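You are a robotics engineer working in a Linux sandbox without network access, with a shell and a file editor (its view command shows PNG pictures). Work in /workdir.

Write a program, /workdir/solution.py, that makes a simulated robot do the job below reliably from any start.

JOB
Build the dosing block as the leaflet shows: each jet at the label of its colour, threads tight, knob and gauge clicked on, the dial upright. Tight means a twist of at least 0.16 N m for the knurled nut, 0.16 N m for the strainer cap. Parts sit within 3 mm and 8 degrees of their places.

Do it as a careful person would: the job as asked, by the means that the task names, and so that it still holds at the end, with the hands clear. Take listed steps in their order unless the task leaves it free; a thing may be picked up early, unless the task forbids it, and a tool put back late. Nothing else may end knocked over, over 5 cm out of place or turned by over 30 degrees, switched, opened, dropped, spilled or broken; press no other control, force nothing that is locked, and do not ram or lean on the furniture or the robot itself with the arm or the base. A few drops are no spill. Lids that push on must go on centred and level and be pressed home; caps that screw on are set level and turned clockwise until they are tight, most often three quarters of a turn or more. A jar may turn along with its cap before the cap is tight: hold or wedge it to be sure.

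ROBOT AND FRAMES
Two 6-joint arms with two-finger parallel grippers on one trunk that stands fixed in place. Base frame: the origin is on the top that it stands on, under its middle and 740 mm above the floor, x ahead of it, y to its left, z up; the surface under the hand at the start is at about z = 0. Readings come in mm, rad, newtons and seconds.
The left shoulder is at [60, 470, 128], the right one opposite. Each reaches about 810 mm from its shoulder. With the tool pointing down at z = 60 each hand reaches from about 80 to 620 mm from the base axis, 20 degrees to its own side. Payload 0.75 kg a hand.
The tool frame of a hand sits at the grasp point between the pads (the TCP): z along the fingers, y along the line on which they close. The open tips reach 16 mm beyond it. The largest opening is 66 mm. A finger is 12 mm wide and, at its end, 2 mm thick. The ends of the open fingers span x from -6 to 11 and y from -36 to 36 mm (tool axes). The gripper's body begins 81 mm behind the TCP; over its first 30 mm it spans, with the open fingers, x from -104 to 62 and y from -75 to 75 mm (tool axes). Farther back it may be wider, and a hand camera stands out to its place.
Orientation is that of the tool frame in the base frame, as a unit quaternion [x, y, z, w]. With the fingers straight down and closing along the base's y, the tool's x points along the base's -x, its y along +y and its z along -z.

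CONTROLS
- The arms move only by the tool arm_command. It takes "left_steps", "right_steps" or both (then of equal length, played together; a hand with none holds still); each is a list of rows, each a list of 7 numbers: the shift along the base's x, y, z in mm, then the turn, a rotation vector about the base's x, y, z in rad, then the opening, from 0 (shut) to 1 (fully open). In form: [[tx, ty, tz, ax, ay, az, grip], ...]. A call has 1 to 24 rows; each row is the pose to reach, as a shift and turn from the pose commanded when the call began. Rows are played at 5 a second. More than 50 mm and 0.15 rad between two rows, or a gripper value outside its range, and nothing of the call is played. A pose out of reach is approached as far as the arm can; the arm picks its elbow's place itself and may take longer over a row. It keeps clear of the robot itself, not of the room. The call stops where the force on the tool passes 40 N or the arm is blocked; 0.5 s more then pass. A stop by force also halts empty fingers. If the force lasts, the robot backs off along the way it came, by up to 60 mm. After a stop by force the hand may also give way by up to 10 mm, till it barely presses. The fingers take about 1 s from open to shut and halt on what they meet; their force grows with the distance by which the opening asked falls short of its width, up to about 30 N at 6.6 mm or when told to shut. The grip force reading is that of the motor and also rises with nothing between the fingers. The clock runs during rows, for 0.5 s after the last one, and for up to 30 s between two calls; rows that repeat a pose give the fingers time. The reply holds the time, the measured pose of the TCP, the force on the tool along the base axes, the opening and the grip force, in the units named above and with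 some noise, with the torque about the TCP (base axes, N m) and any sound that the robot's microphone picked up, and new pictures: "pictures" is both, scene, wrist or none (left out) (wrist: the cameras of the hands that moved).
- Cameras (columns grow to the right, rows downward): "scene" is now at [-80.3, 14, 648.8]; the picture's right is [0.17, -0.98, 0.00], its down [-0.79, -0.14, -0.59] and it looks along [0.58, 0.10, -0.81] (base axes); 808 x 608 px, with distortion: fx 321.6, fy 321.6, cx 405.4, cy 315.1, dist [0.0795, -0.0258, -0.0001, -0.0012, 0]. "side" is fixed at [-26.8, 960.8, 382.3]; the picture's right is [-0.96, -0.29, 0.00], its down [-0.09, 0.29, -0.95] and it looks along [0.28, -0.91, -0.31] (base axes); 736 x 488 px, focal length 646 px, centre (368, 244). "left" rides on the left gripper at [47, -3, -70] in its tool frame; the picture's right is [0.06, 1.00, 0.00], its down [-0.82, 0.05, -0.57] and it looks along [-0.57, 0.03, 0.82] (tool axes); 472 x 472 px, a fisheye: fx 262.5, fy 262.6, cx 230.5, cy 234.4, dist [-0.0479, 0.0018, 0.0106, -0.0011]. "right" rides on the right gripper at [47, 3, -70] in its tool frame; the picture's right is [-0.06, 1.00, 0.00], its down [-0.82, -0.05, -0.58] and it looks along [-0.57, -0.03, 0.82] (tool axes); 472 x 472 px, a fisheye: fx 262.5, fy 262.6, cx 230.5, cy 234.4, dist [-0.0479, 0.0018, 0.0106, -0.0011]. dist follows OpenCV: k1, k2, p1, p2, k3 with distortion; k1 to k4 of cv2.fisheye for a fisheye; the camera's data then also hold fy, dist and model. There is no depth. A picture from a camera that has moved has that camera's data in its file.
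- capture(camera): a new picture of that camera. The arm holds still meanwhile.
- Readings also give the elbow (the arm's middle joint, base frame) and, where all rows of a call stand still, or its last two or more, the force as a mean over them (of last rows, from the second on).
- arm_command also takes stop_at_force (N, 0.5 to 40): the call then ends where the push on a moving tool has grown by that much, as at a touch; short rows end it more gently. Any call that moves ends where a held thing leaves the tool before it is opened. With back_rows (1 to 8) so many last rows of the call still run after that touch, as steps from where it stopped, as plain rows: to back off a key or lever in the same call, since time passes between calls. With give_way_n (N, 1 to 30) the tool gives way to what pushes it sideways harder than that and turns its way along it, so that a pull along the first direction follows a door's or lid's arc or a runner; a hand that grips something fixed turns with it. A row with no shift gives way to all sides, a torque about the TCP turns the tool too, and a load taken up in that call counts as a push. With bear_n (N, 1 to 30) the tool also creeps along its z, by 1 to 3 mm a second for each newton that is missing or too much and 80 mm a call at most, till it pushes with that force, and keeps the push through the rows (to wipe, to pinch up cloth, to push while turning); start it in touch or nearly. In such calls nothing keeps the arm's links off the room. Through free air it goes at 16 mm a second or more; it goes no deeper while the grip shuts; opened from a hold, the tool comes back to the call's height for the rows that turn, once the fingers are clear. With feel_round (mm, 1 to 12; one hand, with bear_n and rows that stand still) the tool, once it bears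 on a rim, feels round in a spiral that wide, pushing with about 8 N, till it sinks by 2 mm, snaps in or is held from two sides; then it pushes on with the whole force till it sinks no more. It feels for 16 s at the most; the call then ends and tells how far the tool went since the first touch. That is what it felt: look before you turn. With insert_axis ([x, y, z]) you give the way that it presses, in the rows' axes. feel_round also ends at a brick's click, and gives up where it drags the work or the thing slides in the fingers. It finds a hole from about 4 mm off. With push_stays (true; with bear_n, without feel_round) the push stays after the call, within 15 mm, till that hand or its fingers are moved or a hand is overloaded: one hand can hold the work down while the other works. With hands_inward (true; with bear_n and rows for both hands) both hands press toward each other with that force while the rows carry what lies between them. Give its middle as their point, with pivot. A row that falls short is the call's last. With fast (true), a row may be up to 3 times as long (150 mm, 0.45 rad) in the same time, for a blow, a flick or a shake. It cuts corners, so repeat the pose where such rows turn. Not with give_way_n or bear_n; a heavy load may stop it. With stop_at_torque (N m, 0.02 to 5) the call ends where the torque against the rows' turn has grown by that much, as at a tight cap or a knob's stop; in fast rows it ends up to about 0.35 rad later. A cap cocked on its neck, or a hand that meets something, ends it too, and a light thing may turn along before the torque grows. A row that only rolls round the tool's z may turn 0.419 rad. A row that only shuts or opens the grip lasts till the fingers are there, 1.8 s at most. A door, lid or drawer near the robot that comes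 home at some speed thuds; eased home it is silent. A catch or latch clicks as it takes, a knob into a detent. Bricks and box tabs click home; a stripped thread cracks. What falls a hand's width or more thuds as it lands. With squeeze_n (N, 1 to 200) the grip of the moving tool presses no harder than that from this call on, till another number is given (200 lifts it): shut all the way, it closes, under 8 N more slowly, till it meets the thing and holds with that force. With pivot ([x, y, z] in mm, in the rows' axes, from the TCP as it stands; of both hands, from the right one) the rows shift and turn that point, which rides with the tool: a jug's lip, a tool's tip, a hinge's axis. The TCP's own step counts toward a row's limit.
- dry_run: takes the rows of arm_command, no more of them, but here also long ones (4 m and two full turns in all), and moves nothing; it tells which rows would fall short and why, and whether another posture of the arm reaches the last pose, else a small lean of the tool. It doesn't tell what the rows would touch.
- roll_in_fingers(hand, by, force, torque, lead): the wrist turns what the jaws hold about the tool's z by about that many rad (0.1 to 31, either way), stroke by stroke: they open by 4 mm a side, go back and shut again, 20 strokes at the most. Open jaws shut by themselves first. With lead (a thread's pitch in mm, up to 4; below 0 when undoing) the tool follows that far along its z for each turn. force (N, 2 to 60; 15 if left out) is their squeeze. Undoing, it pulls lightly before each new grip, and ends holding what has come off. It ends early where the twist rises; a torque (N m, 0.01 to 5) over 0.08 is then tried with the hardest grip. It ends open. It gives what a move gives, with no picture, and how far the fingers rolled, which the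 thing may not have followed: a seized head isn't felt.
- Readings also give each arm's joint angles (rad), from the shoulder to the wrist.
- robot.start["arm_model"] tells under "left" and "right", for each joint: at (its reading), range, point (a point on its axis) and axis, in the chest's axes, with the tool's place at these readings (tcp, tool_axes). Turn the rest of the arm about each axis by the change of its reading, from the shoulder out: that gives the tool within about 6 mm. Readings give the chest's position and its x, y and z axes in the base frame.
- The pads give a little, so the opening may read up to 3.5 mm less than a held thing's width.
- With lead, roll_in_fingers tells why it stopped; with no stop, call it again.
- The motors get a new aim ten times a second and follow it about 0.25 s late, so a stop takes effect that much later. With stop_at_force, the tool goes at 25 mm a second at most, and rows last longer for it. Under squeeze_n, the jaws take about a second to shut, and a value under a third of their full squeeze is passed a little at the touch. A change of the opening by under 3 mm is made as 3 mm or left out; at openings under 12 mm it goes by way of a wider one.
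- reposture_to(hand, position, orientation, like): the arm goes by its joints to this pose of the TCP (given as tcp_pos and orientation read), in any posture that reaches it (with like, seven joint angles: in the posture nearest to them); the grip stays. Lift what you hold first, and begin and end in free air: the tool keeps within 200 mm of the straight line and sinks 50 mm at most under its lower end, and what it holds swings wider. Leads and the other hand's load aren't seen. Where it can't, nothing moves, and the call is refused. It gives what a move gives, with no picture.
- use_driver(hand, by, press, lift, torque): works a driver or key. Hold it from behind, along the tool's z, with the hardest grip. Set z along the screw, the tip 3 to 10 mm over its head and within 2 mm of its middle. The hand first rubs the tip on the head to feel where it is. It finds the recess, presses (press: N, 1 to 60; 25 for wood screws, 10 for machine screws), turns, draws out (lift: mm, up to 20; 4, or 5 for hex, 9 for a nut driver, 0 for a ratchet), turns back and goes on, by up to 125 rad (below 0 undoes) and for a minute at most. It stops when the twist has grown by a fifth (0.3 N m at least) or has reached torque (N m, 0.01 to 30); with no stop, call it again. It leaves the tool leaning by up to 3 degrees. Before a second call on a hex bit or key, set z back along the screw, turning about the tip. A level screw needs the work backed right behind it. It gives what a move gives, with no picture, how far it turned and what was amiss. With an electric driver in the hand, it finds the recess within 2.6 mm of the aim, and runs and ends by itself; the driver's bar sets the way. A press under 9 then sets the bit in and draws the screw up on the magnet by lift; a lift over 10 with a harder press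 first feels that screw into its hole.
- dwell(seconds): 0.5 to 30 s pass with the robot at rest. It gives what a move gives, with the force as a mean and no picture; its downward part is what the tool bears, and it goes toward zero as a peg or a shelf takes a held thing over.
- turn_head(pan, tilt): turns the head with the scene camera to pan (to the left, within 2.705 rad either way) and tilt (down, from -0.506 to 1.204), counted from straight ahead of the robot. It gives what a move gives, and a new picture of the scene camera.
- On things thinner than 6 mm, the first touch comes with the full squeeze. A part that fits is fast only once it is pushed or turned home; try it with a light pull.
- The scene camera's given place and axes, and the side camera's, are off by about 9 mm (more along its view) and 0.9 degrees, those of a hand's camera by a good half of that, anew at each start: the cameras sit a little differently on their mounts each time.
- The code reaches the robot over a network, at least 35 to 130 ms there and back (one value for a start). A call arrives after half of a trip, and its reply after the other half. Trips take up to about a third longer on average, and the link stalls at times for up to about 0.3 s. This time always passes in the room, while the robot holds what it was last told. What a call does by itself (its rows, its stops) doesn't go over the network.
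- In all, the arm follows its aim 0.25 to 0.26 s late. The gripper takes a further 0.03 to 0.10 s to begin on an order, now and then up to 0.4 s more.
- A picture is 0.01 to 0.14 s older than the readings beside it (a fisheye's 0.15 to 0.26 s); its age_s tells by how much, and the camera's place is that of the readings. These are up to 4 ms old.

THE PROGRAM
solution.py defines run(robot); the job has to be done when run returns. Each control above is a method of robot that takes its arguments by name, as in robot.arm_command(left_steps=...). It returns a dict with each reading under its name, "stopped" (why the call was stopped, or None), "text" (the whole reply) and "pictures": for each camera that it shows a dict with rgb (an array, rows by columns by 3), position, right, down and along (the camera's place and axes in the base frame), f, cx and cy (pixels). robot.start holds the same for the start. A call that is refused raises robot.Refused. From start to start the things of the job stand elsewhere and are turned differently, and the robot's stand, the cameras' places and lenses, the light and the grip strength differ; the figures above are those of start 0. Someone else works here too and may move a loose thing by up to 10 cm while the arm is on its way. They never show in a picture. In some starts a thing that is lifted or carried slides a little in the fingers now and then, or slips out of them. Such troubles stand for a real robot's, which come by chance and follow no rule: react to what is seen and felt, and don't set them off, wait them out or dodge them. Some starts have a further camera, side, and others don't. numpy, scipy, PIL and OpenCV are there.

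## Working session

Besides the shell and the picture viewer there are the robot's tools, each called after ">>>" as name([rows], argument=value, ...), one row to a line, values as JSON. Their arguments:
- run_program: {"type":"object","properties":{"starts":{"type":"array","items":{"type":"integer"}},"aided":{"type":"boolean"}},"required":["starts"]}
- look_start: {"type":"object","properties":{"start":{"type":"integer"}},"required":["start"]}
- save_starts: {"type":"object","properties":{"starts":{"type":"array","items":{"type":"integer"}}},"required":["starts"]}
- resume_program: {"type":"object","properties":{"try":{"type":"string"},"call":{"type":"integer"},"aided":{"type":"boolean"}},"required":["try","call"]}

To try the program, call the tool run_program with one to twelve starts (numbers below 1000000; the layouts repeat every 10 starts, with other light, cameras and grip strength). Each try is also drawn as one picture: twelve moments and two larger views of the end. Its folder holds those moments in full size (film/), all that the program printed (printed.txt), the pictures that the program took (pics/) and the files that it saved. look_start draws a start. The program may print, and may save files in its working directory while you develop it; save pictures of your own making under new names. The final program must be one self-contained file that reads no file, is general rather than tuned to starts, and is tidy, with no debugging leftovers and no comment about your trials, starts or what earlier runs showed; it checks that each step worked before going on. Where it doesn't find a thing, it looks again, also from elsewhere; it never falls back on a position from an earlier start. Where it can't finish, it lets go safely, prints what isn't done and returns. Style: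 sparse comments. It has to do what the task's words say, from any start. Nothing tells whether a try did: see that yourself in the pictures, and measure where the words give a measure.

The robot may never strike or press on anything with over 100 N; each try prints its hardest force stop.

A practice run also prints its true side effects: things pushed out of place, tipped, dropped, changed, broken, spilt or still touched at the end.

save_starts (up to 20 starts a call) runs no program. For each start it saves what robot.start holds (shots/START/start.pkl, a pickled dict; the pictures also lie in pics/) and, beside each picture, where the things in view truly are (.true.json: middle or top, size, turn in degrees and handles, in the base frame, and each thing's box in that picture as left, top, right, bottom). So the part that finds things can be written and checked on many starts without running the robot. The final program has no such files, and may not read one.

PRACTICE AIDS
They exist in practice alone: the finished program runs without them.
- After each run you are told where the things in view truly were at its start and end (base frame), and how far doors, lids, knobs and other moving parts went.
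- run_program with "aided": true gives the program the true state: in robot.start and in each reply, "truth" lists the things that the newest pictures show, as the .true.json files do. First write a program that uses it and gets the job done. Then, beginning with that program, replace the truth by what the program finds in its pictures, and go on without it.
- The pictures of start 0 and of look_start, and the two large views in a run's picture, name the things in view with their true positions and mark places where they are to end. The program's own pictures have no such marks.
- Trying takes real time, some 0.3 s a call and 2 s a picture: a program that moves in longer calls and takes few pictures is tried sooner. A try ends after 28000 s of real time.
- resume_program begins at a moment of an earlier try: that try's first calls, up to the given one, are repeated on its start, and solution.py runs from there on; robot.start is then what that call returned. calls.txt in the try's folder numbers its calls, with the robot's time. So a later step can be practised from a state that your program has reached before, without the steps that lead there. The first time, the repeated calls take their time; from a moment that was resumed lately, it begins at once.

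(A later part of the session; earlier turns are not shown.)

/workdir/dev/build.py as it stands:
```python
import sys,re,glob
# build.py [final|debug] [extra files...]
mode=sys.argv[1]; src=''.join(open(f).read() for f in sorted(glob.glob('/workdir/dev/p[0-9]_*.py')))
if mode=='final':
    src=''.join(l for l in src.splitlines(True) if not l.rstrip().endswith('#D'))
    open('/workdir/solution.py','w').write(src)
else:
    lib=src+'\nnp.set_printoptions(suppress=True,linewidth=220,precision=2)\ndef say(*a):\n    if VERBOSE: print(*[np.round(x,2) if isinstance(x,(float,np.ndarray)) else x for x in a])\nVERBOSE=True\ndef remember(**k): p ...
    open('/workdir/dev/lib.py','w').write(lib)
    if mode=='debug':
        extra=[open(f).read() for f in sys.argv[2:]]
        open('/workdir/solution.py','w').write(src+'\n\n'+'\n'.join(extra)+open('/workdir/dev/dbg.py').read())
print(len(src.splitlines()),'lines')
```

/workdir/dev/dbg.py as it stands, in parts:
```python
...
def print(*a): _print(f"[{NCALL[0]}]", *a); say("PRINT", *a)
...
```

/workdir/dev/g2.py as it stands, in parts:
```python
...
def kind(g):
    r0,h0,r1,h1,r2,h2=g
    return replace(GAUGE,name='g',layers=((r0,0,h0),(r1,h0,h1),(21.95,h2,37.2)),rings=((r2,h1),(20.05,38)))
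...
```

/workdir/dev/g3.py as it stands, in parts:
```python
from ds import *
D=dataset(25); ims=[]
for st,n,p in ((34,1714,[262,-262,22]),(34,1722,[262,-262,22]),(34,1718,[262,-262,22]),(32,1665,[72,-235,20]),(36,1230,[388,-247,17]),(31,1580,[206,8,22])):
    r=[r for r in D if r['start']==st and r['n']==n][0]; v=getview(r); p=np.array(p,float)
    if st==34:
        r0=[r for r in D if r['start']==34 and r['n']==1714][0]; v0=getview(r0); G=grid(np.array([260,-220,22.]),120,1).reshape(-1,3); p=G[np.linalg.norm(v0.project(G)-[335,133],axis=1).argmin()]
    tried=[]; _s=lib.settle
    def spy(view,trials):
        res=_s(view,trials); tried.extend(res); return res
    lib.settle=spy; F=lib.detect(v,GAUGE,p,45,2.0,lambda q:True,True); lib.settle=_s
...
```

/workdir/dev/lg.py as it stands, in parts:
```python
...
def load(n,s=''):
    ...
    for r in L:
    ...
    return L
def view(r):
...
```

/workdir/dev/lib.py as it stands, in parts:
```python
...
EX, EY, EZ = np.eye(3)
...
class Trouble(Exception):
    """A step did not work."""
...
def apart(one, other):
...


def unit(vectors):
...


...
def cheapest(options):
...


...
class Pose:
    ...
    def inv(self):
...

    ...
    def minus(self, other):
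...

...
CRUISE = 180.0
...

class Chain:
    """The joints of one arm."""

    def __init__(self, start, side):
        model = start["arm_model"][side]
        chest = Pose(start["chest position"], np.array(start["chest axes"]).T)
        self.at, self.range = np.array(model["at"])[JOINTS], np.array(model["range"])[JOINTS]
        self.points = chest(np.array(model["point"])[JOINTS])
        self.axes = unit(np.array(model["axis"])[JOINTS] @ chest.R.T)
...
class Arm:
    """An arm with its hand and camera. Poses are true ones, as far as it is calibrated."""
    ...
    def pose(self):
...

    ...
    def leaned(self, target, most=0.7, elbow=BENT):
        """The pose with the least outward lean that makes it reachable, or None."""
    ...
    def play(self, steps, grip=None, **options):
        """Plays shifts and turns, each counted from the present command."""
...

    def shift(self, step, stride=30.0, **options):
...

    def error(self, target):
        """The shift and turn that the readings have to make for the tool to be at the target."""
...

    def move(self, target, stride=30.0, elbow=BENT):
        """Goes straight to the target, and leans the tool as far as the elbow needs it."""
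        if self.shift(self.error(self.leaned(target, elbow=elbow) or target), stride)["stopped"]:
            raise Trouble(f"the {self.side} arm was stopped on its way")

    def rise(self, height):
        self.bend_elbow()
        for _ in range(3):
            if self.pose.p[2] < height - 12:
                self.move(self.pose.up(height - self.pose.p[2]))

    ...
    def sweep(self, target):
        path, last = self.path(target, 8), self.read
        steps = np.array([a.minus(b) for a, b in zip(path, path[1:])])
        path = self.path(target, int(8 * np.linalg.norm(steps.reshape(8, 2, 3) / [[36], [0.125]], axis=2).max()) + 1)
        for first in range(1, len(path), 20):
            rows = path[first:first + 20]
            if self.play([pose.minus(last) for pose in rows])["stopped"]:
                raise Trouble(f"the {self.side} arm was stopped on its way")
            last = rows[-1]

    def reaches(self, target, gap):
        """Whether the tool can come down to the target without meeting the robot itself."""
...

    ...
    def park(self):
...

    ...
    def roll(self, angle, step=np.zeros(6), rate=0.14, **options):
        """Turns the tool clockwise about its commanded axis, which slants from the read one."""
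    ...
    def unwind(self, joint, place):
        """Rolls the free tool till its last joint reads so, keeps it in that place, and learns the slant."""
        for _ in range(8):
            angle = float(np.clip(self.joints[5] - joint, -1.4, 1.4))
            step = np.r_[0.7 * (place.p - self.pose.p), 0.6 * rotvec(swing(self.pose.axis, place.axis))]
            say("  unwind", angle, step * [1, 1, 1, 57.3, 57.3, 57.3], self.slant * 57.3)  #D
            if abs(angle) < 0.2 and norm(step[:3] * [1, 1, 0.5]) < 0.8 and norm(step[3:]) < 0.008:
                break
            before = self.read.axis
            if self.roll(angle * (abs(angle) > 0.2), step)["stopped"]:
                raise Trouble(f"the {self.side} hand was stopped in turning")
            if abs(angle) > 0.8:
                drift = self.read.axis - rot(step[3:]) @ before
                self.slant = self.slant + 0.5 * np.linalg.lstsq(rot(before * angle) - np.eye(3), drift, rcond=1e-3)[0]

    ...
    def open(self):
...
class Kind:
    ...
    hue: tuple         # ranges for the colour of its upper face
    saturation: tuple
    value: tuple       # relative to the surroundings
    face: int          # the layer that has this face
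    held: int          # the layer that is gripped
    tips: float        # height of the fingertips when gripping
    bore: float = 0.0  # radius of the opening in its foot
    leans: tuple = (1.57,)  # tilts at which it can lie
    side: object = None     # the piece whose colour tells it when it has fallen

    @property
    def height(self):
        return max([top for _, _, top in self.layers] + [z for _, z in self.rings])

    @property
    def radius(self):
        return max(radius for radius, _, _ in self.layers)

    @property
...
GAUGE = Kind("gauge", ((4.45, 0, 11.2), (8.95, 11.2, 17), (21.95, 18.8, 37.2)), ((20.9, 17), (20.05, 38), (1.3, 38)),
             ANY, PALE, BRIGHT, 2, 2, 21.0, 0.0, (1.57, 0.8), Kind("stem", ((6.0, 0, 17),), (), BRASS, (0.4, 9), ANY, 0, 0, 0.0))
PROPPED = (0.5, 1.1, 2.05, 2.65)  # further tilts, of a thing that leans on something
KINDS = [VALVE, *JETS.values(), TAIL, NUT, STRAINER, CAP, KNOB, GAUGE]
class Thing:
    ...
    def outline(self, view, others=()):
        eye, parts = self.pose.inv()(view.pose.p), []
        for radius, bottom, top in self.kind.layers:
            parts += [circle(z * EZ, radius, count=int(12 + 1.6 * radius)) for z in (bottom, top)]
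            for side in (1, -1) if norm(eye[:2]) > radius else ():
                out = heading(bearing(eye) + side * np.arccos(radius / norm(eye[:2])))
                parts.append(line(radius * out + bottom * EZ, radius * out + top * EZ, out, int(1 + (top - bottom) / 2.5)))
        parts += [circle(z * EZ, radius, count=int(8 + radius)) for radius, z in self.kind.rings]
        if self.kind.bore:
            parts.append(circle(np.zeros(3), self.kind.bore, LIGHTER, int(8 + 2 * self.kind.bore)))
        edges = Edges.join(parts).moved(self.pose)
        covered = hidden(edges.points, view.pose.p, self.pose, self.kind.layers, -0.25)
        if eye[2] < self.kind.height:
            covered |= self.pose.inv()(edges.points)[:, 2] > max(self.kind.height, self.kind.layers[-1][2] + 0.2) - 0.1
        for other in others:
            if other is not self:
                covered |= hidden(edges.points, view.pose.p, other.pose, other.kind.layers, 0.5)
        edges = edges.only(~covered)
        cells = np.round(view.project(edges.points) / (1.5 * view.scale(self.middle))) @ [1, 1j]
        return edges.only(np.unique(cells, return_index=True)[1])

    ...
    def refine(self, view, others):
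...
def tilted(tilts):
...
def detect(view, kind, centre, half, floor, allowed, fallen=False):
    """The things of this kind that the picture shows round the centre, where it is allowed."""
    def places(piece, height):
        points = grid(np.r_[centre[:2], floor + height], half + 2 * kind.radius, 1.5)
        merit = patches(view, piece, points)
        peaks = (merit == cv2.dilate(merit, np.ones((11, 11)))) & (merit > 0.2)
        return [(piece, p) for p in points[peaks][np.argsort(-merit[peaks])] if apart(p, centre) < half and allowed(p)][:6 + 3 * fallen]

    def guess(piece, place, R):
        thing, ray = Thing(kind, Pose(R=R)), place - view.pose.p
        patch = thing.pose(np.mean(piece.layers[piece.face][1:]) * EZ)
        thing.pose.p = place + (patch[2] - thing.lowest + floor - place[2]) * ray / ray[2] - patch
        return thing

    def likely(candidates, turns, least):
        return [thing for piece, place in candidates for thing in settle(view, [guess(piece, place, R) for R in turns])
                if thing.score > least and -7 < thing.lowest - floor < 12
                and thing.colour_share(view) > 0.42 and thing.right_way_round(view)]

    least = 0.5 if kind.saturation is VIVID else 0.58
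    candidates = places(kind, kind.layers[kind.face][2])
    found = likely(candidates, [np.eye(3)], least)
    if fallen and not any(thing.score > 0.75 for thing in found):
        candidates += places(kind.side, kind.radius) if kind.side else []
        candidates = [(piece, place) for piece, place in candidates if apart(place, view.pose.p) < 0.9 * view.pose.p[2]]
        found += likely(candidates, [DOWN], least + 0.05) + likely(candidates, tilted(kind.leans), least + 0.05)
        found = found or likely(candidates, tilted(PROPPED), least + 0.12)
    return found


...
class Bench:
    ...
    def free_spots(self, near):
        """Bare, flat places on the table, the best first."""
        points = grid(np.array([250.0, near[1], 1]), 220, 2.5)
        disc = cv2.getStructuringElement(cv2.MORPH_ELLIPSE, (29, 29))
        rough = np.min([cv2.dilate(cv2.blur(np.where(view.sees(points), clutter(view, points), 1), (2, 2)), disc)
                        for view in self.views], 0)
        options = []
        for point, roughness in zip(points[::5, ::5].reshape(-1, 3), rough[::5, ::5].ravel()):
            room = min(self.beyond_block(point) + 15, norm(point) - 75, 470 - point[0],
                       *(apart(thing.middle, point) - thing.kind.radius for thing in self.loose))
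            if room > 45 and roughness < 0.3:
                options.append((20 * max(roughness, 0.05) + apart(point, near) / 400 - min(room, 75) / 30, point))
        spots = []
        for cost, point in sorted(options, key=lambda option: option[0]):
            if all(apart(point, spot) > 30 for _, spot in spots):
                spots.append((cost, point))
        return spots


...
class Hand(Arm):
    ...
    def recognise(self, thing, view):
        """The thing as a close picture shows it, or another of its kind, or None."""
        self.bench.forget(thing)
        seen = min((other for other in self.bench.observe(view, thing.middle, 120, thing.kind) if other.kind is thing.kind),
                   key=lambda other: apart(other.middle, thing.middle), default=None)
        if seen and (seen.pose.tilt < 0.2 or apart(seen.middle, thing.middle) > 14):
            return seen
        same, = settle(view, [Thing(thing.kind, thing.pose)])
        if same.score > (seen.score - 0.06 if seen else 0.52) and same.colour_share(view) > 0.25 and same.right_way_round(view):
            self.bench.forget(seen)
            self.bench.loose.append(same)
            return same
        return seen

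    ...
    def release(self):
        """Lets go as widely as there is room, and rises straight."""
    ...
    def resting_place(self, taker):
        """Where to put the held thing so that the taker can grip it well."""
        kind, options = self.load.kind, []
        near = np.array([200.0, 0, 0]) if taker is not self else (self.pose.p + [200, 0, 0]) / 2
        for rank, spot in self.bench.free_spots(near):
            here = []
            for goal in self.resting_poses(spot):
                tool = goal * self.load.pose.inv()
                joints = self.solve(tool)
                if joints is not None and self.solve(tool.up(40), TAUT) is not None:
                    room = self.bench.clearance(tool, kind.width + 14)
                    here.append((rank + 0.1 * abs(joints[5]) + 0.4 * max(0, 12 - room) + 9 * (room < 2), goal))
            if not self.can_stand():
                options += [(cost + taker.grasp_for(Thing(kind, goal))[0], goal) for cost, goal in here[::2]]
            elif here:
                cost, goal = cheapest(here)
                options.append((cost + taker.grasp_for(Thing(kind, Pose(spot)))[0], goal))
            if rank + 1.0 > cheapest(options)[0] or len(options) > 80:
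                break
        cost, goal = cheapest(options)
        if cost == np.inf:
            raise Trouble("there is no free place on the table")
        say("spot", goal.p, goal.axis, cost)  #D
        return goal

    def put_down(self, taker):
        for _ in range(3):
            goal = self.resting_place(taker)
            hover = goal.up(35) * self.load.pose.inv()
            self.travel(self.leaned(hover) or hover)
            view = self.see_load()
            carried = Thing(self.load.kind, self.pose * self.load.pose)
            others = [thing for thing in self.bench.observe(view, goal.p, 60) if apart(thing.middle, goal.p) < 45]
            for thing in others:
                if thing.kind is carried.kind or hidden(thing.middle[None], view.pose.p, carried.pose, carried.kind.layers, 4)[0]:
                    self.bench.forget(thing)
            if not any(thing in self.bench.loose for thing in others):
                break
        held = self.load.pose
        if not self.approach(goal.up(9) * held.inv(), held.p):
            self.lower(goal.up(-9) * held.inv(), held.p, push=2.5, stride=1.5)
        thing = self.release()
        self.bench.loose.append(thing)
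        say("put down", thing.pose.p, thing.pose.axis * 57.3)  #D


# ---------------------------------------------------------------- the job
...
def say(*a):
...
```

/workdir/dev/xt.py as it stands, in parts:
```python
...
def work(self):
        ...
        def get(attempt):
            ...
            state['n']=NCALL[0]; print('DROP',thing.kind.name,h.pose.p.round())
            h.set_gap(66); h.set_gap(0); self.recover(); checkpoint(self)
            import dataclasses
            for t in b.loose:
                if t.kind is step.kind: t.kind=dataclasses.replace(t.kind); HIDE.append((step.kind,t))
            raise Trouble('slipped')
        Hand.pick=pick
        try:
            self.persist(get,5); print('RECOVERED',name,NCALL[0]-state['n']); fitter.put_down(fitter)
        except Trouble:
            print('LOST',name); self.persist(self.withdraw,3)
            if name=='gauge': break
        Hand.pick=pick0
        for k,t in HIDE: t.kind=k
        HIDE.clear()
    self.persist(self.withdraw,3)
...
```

```bash
cd /workdir/dev; python - <<'E'
def sub(f,a,b,n=1):
    s=open(f).read(); assert s.count(a)>=1,(f,a); assert n!=1 or s.count(a)==1,(f,a,s.count(a)); open(f,'w').write(s.replace(a,b))
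f='p3_parts.py'
sub(f,"    side: object = None     # the piece whose colour tells it when it has fallen\n","    side: object = None     # the piece whose colour tells it when it has fallen\n    bevel: float = None     # height of an edge that hardly shows\n")
sub(f,"ANY, 0, 0, 0.0))\nPROPPED","ANY, 0, 0, 0.0), 18.8)\nPROPPED")
sub(f,"count=int(12 + 1.6 * radius)) for z in (bottom, top)]","count=int(12 + 1.6 * radius)) for z in (bottom, top) if z != self.kind.bevel]")
sub(f,"and -7 < thing.lowest - floor < 12","and -7 - 0.015 * view.pose.p[2] * fallen < thing.lowest - floor < 12")
sub(f,"if fallen and not any(thing.score > 0.75 for thing in found):","if fallen and not any(thing.score > 0.75 and thing.pose.tilt < 0.12 for thing in found):")
sub(f,"found = found or likely(candidates, tilted(PROPPED), least + 0.12)","found = found or likely(candidates[:4], tilted(PROPPED), least + 0.12)")
sub(f,"        candidates += places(kind.side, kind.radius) if kind.side else []\n","        if kind.side:\n            candidates = [*filter(None, itertools.chain(*itertools.zip_longest(candidates, places(kind.side, kind.radius))))]\n")
f='p4_job.py'
sub(f,"        if same.score > (seen.score - 0.06 if seen else 0.52) and same","        least = seen.score - 0.08 * (seen.pose.axis @ same.pose.axis < -0.8) if seen else 0.52\n        if same.score > least and same")
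sub(f,'''        cost, goal = cheapest(options)
        if cost == np.inf:
            raise Trouble("there is no free place on the table")
        say("spot", goal.p, goal.axis, cost)  #D
        return goal
''','''        raise Trouble("there is no free place on the table")
''')
sub(f,'''            if rank + 1.0 > cheapest(options)[0] or len(options) > 80:
                break
''','''            options.sort(key=lambda option: option[0])
            while options and (options[0][0] < rank + 1 or len(options) > 80 or spot is spots[-1][1]):
                cost, goal = options.pop(0)
                if cost < np.inf and self.reaches(goal * self.load.pose.inv(), kind.width + 14):
                    say("spot", goal.p, goal.axis, cost)  #D
                    return goal
''')
sub(f,'''        near = np.array([200.0, 0, 0]) if taker is not self else (self.pose.p + [200, 0, 0]) / 2
        for rank, spot in self.bench.free_spots(near):
''','''        spots = self.bench.free_spots(np.array([200.0, 0, 0]) if taker is not self else (self.pose.p + [200, 0, 0]) / 2)
        for rank, spot in spots:
''')
sub(f,'''        for _ in range(3):
            goal = self.resting_place(taker)
''','''        self.rise(CRUISE)
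        for _ in range(3):
            goal = self.resting_place(taker)
''')
sub(f,'''push=2.5, stride=1.5)
        thing = self.release()
''','''push=2.5, stride=1.5)
        if Thing(self.load.kind, self.pose * held).lowest > 14:
            self.bench.misses.append(goal.p)
            raise Trouble(f"the {self.load.kind.name} does not come down on the table")
        thing = self.release()
''')
sub(f,"*(apart(thing.middle, point) - thing.kind.radius for thing in self.loose))","*(apart(thing.middle, point) - thing.kind.radius for thing in self.loose),\n                       *(apart(miss, point) + 15 for miss in self.misses))")
f='p2_arm.py'
sub(f,'''        if self.shift(self.error(self.leaned(target, elbow=elbow) or target), stride)["stopped"]:
            raise Trouble(f"the {self.side} arm was stopped on its way")
''','''        unhindered(self.shift(self.error(self.leaned(target, elbow=elbow) or target), stride))
''')
sub(f,'''            if self.play([pose.minus(last) for pose in rows])["stopped"]:
                raise Trouble(f"the {self.side} arm was stopped on its way")
''','''            unhindered(self.play([pose.minus(last) for pose in rows]))
''')
sub(f,'''            if self.roll(angle * (abs(angle) > 0.2), step)["stopped"]:
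                raise Trouble(f"the {self.side} hand was stopped in turning")
''','''            unhindered(self.roll(angle * (abs(angle) > 0.2), step))
''')
sub(f,"class Chain:",'''def unhindered(reply):
    if reply["stopped"]:
        raise Trouble(reply["stopped"].split(";")[0])


class Chain:''')
E
sed -i 's/self.persist(get,5)/self.persist(get,4)/' xt.py
python build.py lib; export OMP_NUM_THREADS=1 OPENBLAS_NUM_THREADS=1; timeout 200 python g3.py; cat > g6.py <<'E'
from lg import *
import lib; lib.VERBOSE=False
for run,st,ns,p in ((26,34,(218,236,239,242),[53,-98,19]),(26,32,(622,),[-3,153,19]),(25,31,(1464,1467,1484),[177,-206,19])):
    L=load(run,f'start{st}')
    for n in ns:
        r=[r for r in L if r['n']==n or r['n']==n-1 and 'cam' in r or r['n']==n+1 and 'cam' in r]; r=[x for x in r if 'cam' in x][0]; v=view(r)
        F=lib.detect(v,GAUGE,np.array(p,float),45,2.0,lambda q:True,True); t=max(F,key=lambda t:t.merit); t.refine(v,[])
        print(st,n,t.pose.p,round(t.pose.tilt,2),round(t.score,2),round(t.lowest,1))
E
timeout 300 python g6.py
```

```text
1818 lines
34 1714 [ 273. -291.   22.] 76 [(0.71, 1.5, 0.87, 1), (0.7, 1.5, 0.87, 1), (0.7, 1.5, 0.87, 1)]
34 1722 [ 273. -291.   22.] 105 [(0.73, 1.48, 1.0, 1), (0.73, 1.49, 1.0, -1), (0.69, 1.59, 1.0, 0)]
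34 1718 [ 273. -291.   22.] 67 [(0.72, 1.42, 1.0, 3), (0.72, 1.46, 1.0, 3), (0.7, 1.47, 1.0, 3)]
32 1665 [  72. -235.   20.] 28 [(0.8, 3.12, 1.0, 2), (0.76, 3.12, 1.0, 2), (0.0, 0.8, 0.55, 2)]
36 1230 [ 388. -247.   17.] 48 [(0.7, 0.79, 0.55, 4), (0.7, 0.79, 0.51, 3), (0.68, 0.79, 0.51, 3)]
31 1580 [206.   8.  22.] 0 []
34 218 [ 52.95 -98.23  39.42] 3.11 0.81 1.6Traceback (most recent call last):
  File "/workdir/dev/g6.py", line 6, in <module>
    r=[r for r in L if r['n']==n or r['n']==n-1 and 'cam' in r or r['n']==n+1 and 'cam' in r]; r=[x for x in r if 'cam' in x][0]; v=view(r)
                                                                                                 ~~~~~~~~~~~~~~~~~~~~~~~~~~~~^^^
IndexError: list index out of range
```

```bash
cd /workdir/dev; cat > xr.py <<'E'
def run(robot):
    a=Arm(robot,'left'); print(a.joints,a.pose.p)
    a.rise(CRUISE); print(a.joints,a.pose.p,a.reply['text'][:150])
    a.park(); print(a.joints,a.pose.p)
E
python build.py debug xr.py
```

```text
1818 lines
```

>>> resume_program(try="025_start33", call=1058)

```text
start 33: the program ran to its end; ended at 1897 s after 2 calls; force stops 7, the hardest at 49 N; side effects: none; picture: runs/027_start33/film.png
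truly, at the start (base frame, mm): dosing block middle [357.0, 150.0, 30.0], turned -85.0 degrees; check valve middle [405.0, 467.0, 17.0], turned -90.0 degrees; green jet middle [330.0, 343.0, 13.0], turned -90.0 degrees; hose tail middle [278.0, 457.0, 26.0], turned 103.0 degrees; check valve middle [405.0, 405.0, 17.0], turned -90.0 degrees; blue jet middle [330.0, 467.0, 13.0], turned -90.0 degrees; hose tail middle [176.0, 299.0, 22.0], turned 102.0 degrees; check valve middle [405.0, 343.0, 17.0], turned -90.0 degrees; red jet middle [327.0, 426.0, 13.0], turned -134.0 degrees; hose tail middle [287.0, 356.0, 26.0], turned 25.0 degrees; mesh strainer middle [330.0, -65.0, 24.0], turned -90.0 degrees; knurled nut middle [405.0, -57.0, 23.0], turned -90.0 degrees; knurled nut middle [405.0, -125.0, 23.0], turned -90.0 degrees; knurled nut middle [405.0, -193.0, 23.0], turned -90.0 degrees; strainer cap middle [345.0, -254.0, 22.0], turned 130.0 degrees; flow knob middle [173.0, -22.0, 11.0], turned 9.0 degrees
truly, at the end (base frame, mm): dosing block middle [357.0, 150.0, 30.0], turned -85.0 degrees; check valve middle [400.0, 79.0, 59.0], turned 133.0 degrees; green jet middle [386.0, 228.0, 74.0], turned 179.0 degrees; hose tail middle [290.0, 454.0, 29.0], turned 98.0 degrees; check valve middle [393.0, 154.0, 59.0], turned -75.0 degrees; blue jet middle [319.0, 443.0, 13.0], turned 86.0 degrees; hose tail middle [393.0, 154.0, 94.0], turned 151.0 degrees; check valve middle [386.0, 228.0, 59.0], turned -26.0 degrees; red jet middle [400.0, 79.0, 74.0], turned 76.0 degrees; hose tail middle [386.0, 228.0, 94.0], turned 105.0 degrees; mesh strainer middle [439.0, -35.0, 18.0], turned -50.0 degrees; knurled nut middle [427.0, -87.0, 23.0], turned 160.0 degrees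; knurled nut middle [386.0, 228.0, 71.0], turned 28.0 degrees; knurled nut middle [393.0, 154.0, 71.0], turned 40.0 degrees; strainer cap middle [345.0, -254.0, 22.0], turned 130.0 degrees; flow knob middle [173.0, -22.0, 11.0], turned 9.0 degrees
[0] [ 0.93  1.09  0.22 -0.06  2.08  0.04] [390.1  49.3  98.1]
[2] Traceback (most recent call last):
  File "solution.py", line 1884, in run
    try: _run(Spy(robot))
         ~~~~^^^^^^^^^^^^
  File "solution.py", line 1823, in run
    a.rise(CRUISE); print(a.joints,a.pose.p,a.reply['text'][:150])
    ~~~~~~^^^^^^^^
  File "solution.py", line 534, in rise
    self.move(self.pose.up(height - self.pose.p[2]))
    ~~~~~~~~~^^^^^^^^^^^^^^^^^^^^^^^^^^^^^^^^^^^^^^^
  File "solution.py", line 528, in move
    unhindered(self.shift(self.error(self.leaned(target, elbow=elbow) or target), stride))
    ~~~~~~~~~~^^^^^^^^^^^^^^^^^^^^^^^^^^^^^^^^^^^^^^^^^^^^^^^^^^^^^^^^^^^^^^^^^^^^^^^^^^^^
  File "solution.py", line 409, in unhindered
    raise Trouble(reply["stopped"].split(";")[0])
<run_path>.Trouble: stopped in row 3 (left hand): the arm was blocked

[2] calls 2 real 1 cpu 1 sim 1896.9
```

```bash
cd /workdir/dev; python - <<'E'
import pickle
L=pickle.load(open('/workdir/runs/027_start33/log.pkl','rb'))
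for r in L: print(r['call'],str(r['args'])[:260],r['left_tcp_pos'],r['left_joint angles'],r['left_elbow'],r['text'][:260],sep='\n  ')
E
```

```text
start
  {}
  [390.1, 49.3, 98.1]
  [0.925, 1.089, 0.0, 0.222, -0.061, 2.077, 0.035]
  [235.9, 236.0, 214.0]
  time_s: 1894.6
left_tcp_pos: [390.1, 49.3, 98.1]
left_orientation: [0.417, 0.9, 0.082, -0.096]
left_ft_force: [-10.1, 13.1, -2.3]
left_wrist_torque: [-0.02, -0.19, 0.02]
left_opening: 12.0
left_grip_force: 0.1
left_joint angles: [0.925, 1.089, 0.0, 0.222, -0.0
reposture_to
  {'hand': 'left', 'position': [390.099999999999, 49.30000000000157, 118.0999999999994], 'like': [0.9273002939911572, 0.685124853051592, 0.0, 0.9023280969625964, -0.0581516182555188, 1.562632871834375, 0.06657861537415011], 'orientation': [0.41701948106610615, 0
  [381.1, 60.7, 69.6]
  [0.925, 1.14, 0.0, 0.241, -0.063, 2.128, 0.035]
  [239.2, 232.0, 199.1]
  time_s: 1895.7
left_tcp_pos: [381.1, 60.7, 69.6]
left_orientation: [0.413, 0.892, 0.11, -0.148]
left_ft_force: [-20.7, 29.2, -5.0]
left_wrist_torque: [-0.03, -0.17, 0.02]
left_opening: 12.0
left_grip_force: 0.1
left_joint angles: [0.925, 1.14, 0.0, 0.241, -0.0
arm_command
  {'left_steps': [[0.0, 3.552713678800501e-15, 27.6, -0.05901139664767244, -0.04628882225430968, -1.7610201639762308e-18, 0.18181818181818182], [0.0, 7.105427357601002e-15, 55.2, -0.11802279329534487, -0.09257764450861936, -3.5220403279524615e-18, 0.181818181818
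  [379.9, 64.7, 72.8]
  [0.923, 1.154, 0.0, 0.208, -0.065, 2.168, 0.03]
  [240.2, 232.0, 195.0]
  time_s: 1896.9
left_tcp_pos: [379.9, 64.7, 72.8]
left_orientation: [0.412, 0.89, 0.115, -0.157]
left_ft_force: [-2.8, 5.1, 2.9]
left_wrist_torque: [-1.69, -1.34, -0.15]
left_opening: 12.0
left_grip_force: 0.1
left_joint angles: [0.923, 1.154, 0.0, 0.208, -0.06
```

```bash
cd /workdir/dev; python - <<'E'
import pickle
L=pickle.load(open('/workdir/runs/027_start33/log.pkl','rb'))
r=L[1]; print(r['args']); print(r['stopped']); print([l for l in r['text'].splitlines() if not l.startswith(('left_','right_'))])
L=pickle.load(open('/workdir/runs/025_start33/log.pkl','rb'))
for r in L:
    if 1043<=r['n']<=1058: print(r['n'],r['time_s'],r['left_joint angles'],r['left_elbow'],[round(x,2) for x in r['args'].get('left_steps',[[0]])[-1]],[l[:110] for l in r['text'].splitlines() if not l.startswith(('left_','right_','time','chest','head','truth'))][:1])
E
```

```text
{'hand': 'left', 'position': [390.099999999999, 49.30000000000157, 118.0999999999994], 'like': [0.9273002939911572, 0.685124853051592, 0.0, 0.9023280969625964, -0.0581516182555188, 1.562632871834375, 0.06657861537415011], 'orientation': [0.41701948106610615, 0.9084223380563328, 0.02745887389639429, 0.010469879462700232]}
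stopped (left hand): the force on the tool passed its limit at 40 N (the readings are from after the stop); the commanded pose is now the measured one
['time_s: 1895.7', 'chest position: [0.2, -0.2, 127.9]', 'chest axes: [[1.0, 0.0, 0.0], [0.0, 1.0, 0.0], [0.0, 0.0, 1.0]]', 'head pan, tilt: [0.216, 1.012]', 'stops so far: 10, the hardest at 49 N', 'stopped (left hand): the force on the tool passed its limit at 40 N (the readings are from after the stop); the commanded pose is now the measured one']
1043 1875.5 [1.115, 1.019, 0.0, 0.251, -0.049, 1.738, 0.056] [185.8, 212.1, 235.0] [-0.46, -2.2, 35.57, 0.0, 0.0, -0.0, 0.0] ['left hand out of reach, approached as far as the arm can: row 2 (row 2: the arm is stretched; short by 9.0 mm ']
1044 1877.3 [1.115, 1.026, 0.0, 0.251, -0.049, 1.745, 0.058] [186.1, 212.0, 233.0] [0.0, 0.0, 0.0, 0.0, 0.0, 0.0, 1.0] ["left joints allow a turn about the tool's z of: [2.967, -2.967]"]
1045 1879.3 [1.115, 1.042, 0.0, 0.218, -0.049, 1.763, 0.054] [186.9, 210.2, 227.9] [0.0, 0.0, 0.0, 0.0, 0.0, 0.0, 0.0] ["left joints allow a turn about the tool's z of: [2.967, -2.967]"]
1046 1880.6 [1.115, 1.044, 0.0, 0.218, -0.051, 1.763, 0.054] [186.9, 210.2, 227.9] [0.0, 0.0, 0.0, 0.0, 0.0, 0.0, 0.0] ["left joints allow a turn about the tool's z of: [2.967, -2.967]"]
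1047 1882.0 [1.117, 1.045, 0.0, 0.213, -0.052, 1.765, 0.056] [186.7, 209.9, 226.8] [0.0, 0.0, 0.0, 0.0, 0.0, 0.0, 0.18] ["left joints allow a turn about the tool's z of: [2.967, -2.967]"]
1048 1883.0 [1.122, 1.037, 0.0, 0.051, -0.051, 1.789, 0.052] [185.2, 210.1, 230.0] [-0.63, -3.39, 55.53, -0.14, -0.07, -0.01, 0.18] ["left joints allow a turn about the tool's z of: [2.967, -2.967]"]
1049 1883.8 [1.122, 1.042, 0.0, 0.129, -0.052, 1.801, 0.052] [185.1, 210.0, 228.0] [-0.37, -2.31, 38.49, -0.11, -0.05, -0.0, 0.18] ["left joints allow a turn about the tool's z of: [2.967, -2.967]"]
1050 1884.7 [1.122, 1.03, 0.0, 0.161, -0.052, 1.772, 0.056] [185.0, 211.1, 231.0] [-0.3, -1.7, 28.07, -0.07, -0.04, -0.0, 0.18] ["left joints allow a turn about the tool's z of: [2.967, -2.967]"]
1051 1885.6 [1.126, 0.981, 0.0, 0.15, -0.052, 1.745, 0.052] [182.0, 215.3, 246.0] [-0.33, -1.8, 29.68, -0.07, -0.04, -0.0, 0.18] ["left joints allow a turn about the tool's z of: [0.0, 0.0]"]
1052 1886.4 [1.126, 0.977, 0.0, 0.155, -0.052, 1.742, 0.052] [182.0, 215.3, 246.0] [-0.37, -2.09, 34.63, -0.11, -0.05, -0.0, 0.18] ['left hand out of reach, approached as far as the arm can: row 1 (row 1: joint 3 at its end (1 is at the should']
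1053 1887.5 [1.127, 0.951, 0.0, 0.15, -0.052, 1.717, 0.056] [180.0, 217.9, 254.0] [-0.37, -2.08, 34.42, -0.11, -0.05, -0.0, 0.18] ['left hand out of reach, approached as far as the arm can: row 2 (row 2: joint 3 at its end (1 is at the should']
1054 1888.6 [1.127, 0.942, 0.0, 0.133, -0.054, 1.712, 0.058] [179.0, 219.1, 256.1] [-0.16, -0.9, 15.03, -0.07, -0.04, -0.0, 0.18] ['left hand out of reach, approached as far as the arm can: row 1 (row 1: joint 3 at its end (1 is at the should']
1055 1890.9 [0.927, 0.955, 0.0, 0.201, -0.056, 1.941, 0.035] [228.2, 246.9, 253.0] [0.33, 541.46, 26.19, 0.22, 0.34, 1.0, 0.18] ["left joints allow a turn about the tool's z of: [2.967, -2.967]"]
1056 1892.1 [0.925, 0.99, 0.0, 0.182, -0.058, 1.963, 0.033] [231.1, 244.0, 242.9] [0.09, -2.61, 42.64, -0.13, -0.1, -0.01, 0.18] ["left joints allow a turn about the tool's z of: [2.967, -2.967]"]
1057 1892.9 [0.925, 1.018, 0.0, 0.171, -0.059, 1.991, 0.035] [232.1, 241.1, 234.9] [0.04, -1.11, 18.14, -0.06, -0.05, -0.0, 0.18] ["left joints allow a turn about the tool's z of: [2.967, -2.967]"]
1058 1894.6 [0.925, 1.089, 0.0, 0.222, -0.061, 2.077, 0.035] [236.1, 235.9, 214.1] [0.07, -1.89, 30.85, -0.09, -0.07, -0.0, 0.18] ["left joints allow a turn about the tool's z of: [2.967, -2.967]"]
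```

View /workdir/runs/027_start33/film.png

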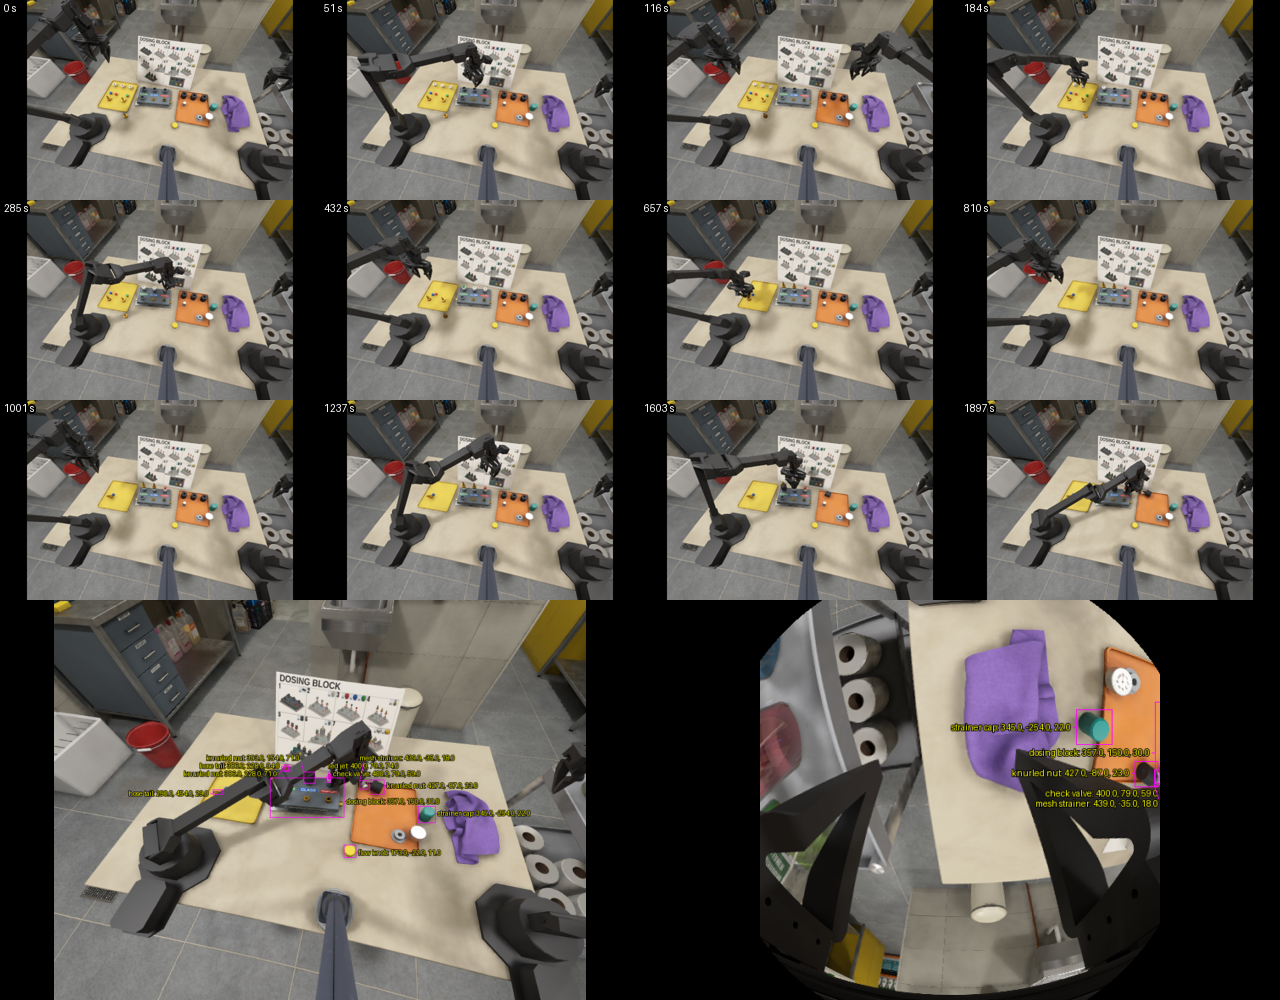

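```bash
cd /workdir/dev; cat > xr.py <<'E'
def run(robot):
    a=Arm(robot,'left'); print(a.joints,a.pose.p)
    for i in range(4):
        inward=unit((a.chain.shoulder-a.pose.p)*[1,1,0])
        r=a.shift(np.r_[20*inward+4*EZ,0,0,0],2); print(a.joints,a.pose.p,a.force,(r['stopped'] or '')[:80])
        if a.joints[2]>0.6: break
    a.rise(CRUISE); print(a.joints,a.pose.p)
    a.park(); print(a.joints,a.pose.p)
E
python build.py debug xr.py
```

```text
1818 lines
```

>>> resume_program(try="025_start33", call=1054)

```text
start 33: the program ran to its end; ended at 1898 s after 6 calls; force stops 12, the hardest at 49 N; side effects: none; picture: runs/028_start33/film.png
truly, at the start (base frame, mm): dosing block middle [357.0, 150.0, 30.0], turned -85.0 degrees; check valve middle [405.0, 467.0, 17.0], turned -90.0 degrees; green jet middle [330.0, 343.0, 13.0], turned -90.0 degrees; hose tail middle [278.0, 457.0, 26.0], turned 103.0 degrees; check valve middle [405.0, 405.0, 17.0], turned -90.0 degrees; blue jet middle [330.0, 467.0, 13.0], turned -90.0 degrees; hose tail middle [176.0, 299.0, 22.0], turned 102.0 degrees; check valve middle [405.0, 343.0, 17.0], turned -90.0 degrees; red jet middle [327.0, 426.0, 13.0], turned -134.0 degrees; hose tail middle [287.0, 356.0, 26.0], turned 25.0 degrees; mesh strainer middle [330.0, -65.0, 24.0], turned -90.0 degrees; knurled nut middle [405.0, -57.0, 23.0], turned -90.0 degrees; knurled nut middle [405.0, -125.0, 23.0], turned -90.0 degrees; knurled nut middle [405.0, -193.0, 23.0], turned -90.0 degrees; strainer cap middle [345.0, -254.0, 22.0], turned 130.0 degrees; flow knob middle [173.0, -22.0, 11.0], turned 9.0 degrees
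truly, at the end (base frame, mm): dosing block middle [357.0, 150.0, 30.0], turned -85.0 degrees; check valve middle [400.0, 79.0, 59.0], turned 133.0 degrees; green jet middle [386.0, 228.0, 74.0], turned 179.0 degrees; hose tail middle [290.0, 454.0, 29.0], turned 98.0 degrees; check valve middle [393.0, 154.0, 59.0], turned -75.0 degrees; blue jet middle [319.0, 443.0, 13.0], turned 86.0 degrees; hose tail middle [393.0, 154.0, 94.0], turned 151.0 degrees; check valve middle [386.0, 228.0, 59.0], turned -26.0 degrees; red jet middle [400.0, 79.0, 74.0], turned 76.0 degrees; hose tail middle [386.0, 228.0, 94.0], turned 105.0 degrees; mesh strainer middle [439.0, -35.0, 18.0], turned -50.0 degrees; knurled nut middle [427.0, -87.0, 23.0], turned 160.0 degrees; knurled nut middle [386.0, 228.0, 71.0], turned 28.0 degrees; knurled nut middle [393.0, 154.0, 71.0], turned 40.0 degrees; strainer cap middle [345.0, -254.0, 22.0], turned 130.0 degrees; flow knob middle [173.0, -22.0, 11.0], turned 9.0 degrees
[0] [ 1.13  0.94  0.13 -0.05  1.71  0.06] [331.5 -77.2 211.8]
[1] [ 1.13  0.98  0.16 -0.06  1.78  0.06] [325.9 -66.3 172.7] [  6.7 -11.9   7.9] stopped in row 4 (left hand): the force on the tool passed its limit at 40 N (th
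[2] [ 1.13  1.03  0.17 -0.06  1.84  0.06] [321.2 -56.6 144.4] [  5.  -10.5   7. ] stopped in row 4 (left hand): the force on the tool passed its limit at 40 N (th
[3] [ 1.13  1.07  0.17 -0.06  1.91  0.06] [315.7 -44.6 116. ] [  7.5 -15.3   8.2] stopped in row 5 (left hand): the force on the tool passed its limit at 40 N (th
[4] [ 1.13  1.12  0.17 -0.06  1.97  0.06] [309.8 -32.   89.1] [  7.3 -14.    6.5] stopped in row 4 (left hand): the force on the tool passed its limit at 40 N (th
[6] Traceback (most recent call last):
  File "solution.py", line 1888, in run
    try: _run(Spy(robot))
         ~~~~^^^^^^^^^^^^
  File "solution.py", line 1827, in run
    a.rise(CRUISE); print(a.joints,a.pose.p)
    ~~~~~~^^^^^^^^
  File "solution.py", line 534, in rise
    self.move(self.pose.up(height - self.pose.p[2]))
    ~~~~~~~~~^^^^^^^^^^^^^^^^^^^^^^^^^^^^^^^^^^^^^^^
  File "solution.py", line 528, in move
    unhindered(self.shift(self.error(self.leaned(target, elbow=elbow) or target), stride))
    ~~~~~~~~~~^^^^^^^^^^^^^^^^^^^^^^^^^^^^^^^^^^^^^^^^^^^^^^^^^^^^^^^^^^^^^^^^^^^^^^^^^^^^
  File "solution.py", line 409, in unhindered
    raise Trouble(reply["stopped"].split(";")[0])
<run_path>.Trouble: stopped in row 4 (left hand): the force on the tool passed its limit at 40 N (the readings are from after the stop)

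[6] calls 6 real 4 cpu 1 sim 1897.8
```

```bash
cd /workdir/dev; ls; wc -l p1_vision.py p2_arm.py p3_parts.py p4_job.py; grep -n "bend_elbow" *.py
```

```text
a6.py
ba0.py
ba1.py
bak25
bh.py
bh_new.py
build.py
cam.py
cl.py
dbg.py
dot.py
ds.py
e1.py
e2.py
ev.py
ev2.py
ev3.py
fing.py
fing2.py
g1.py
g2.py
g3.py
g4.py
g5.py
g6.py
hs.py
jump.py
kin.py
km.py
km2.py
lg.py
lib.py
mkcrops.py
mkheld.py
mkset.py
old_p4.txt
p1_vision.py
p2_arm.py
p3_parts.py
p4_job.py
poses4.pkl
res.sh
rg.sh
sh1.py
sh2.py
sh3.py
sh4.py
sh5.py
snd.py
stiff.py
t1.py
t2.py
t3.py
t4.py
v1.py
x1.py
x2.py
x3.py
x4.py
xbase.py
xd.py
xr.py
xs.py
xt.py
  378 p1_vision.py
  360 p2_arm.py
  287 p3_parts.py
  793 p4_job.py
 1818 total
lib.py:531:        self.bend_elbow()
lib.py:536:    def bend_elbow(self):
p2_arm.py:153:        self.bend_elbow()
p2_arm.py:158:    def bend_elbow(self):
```

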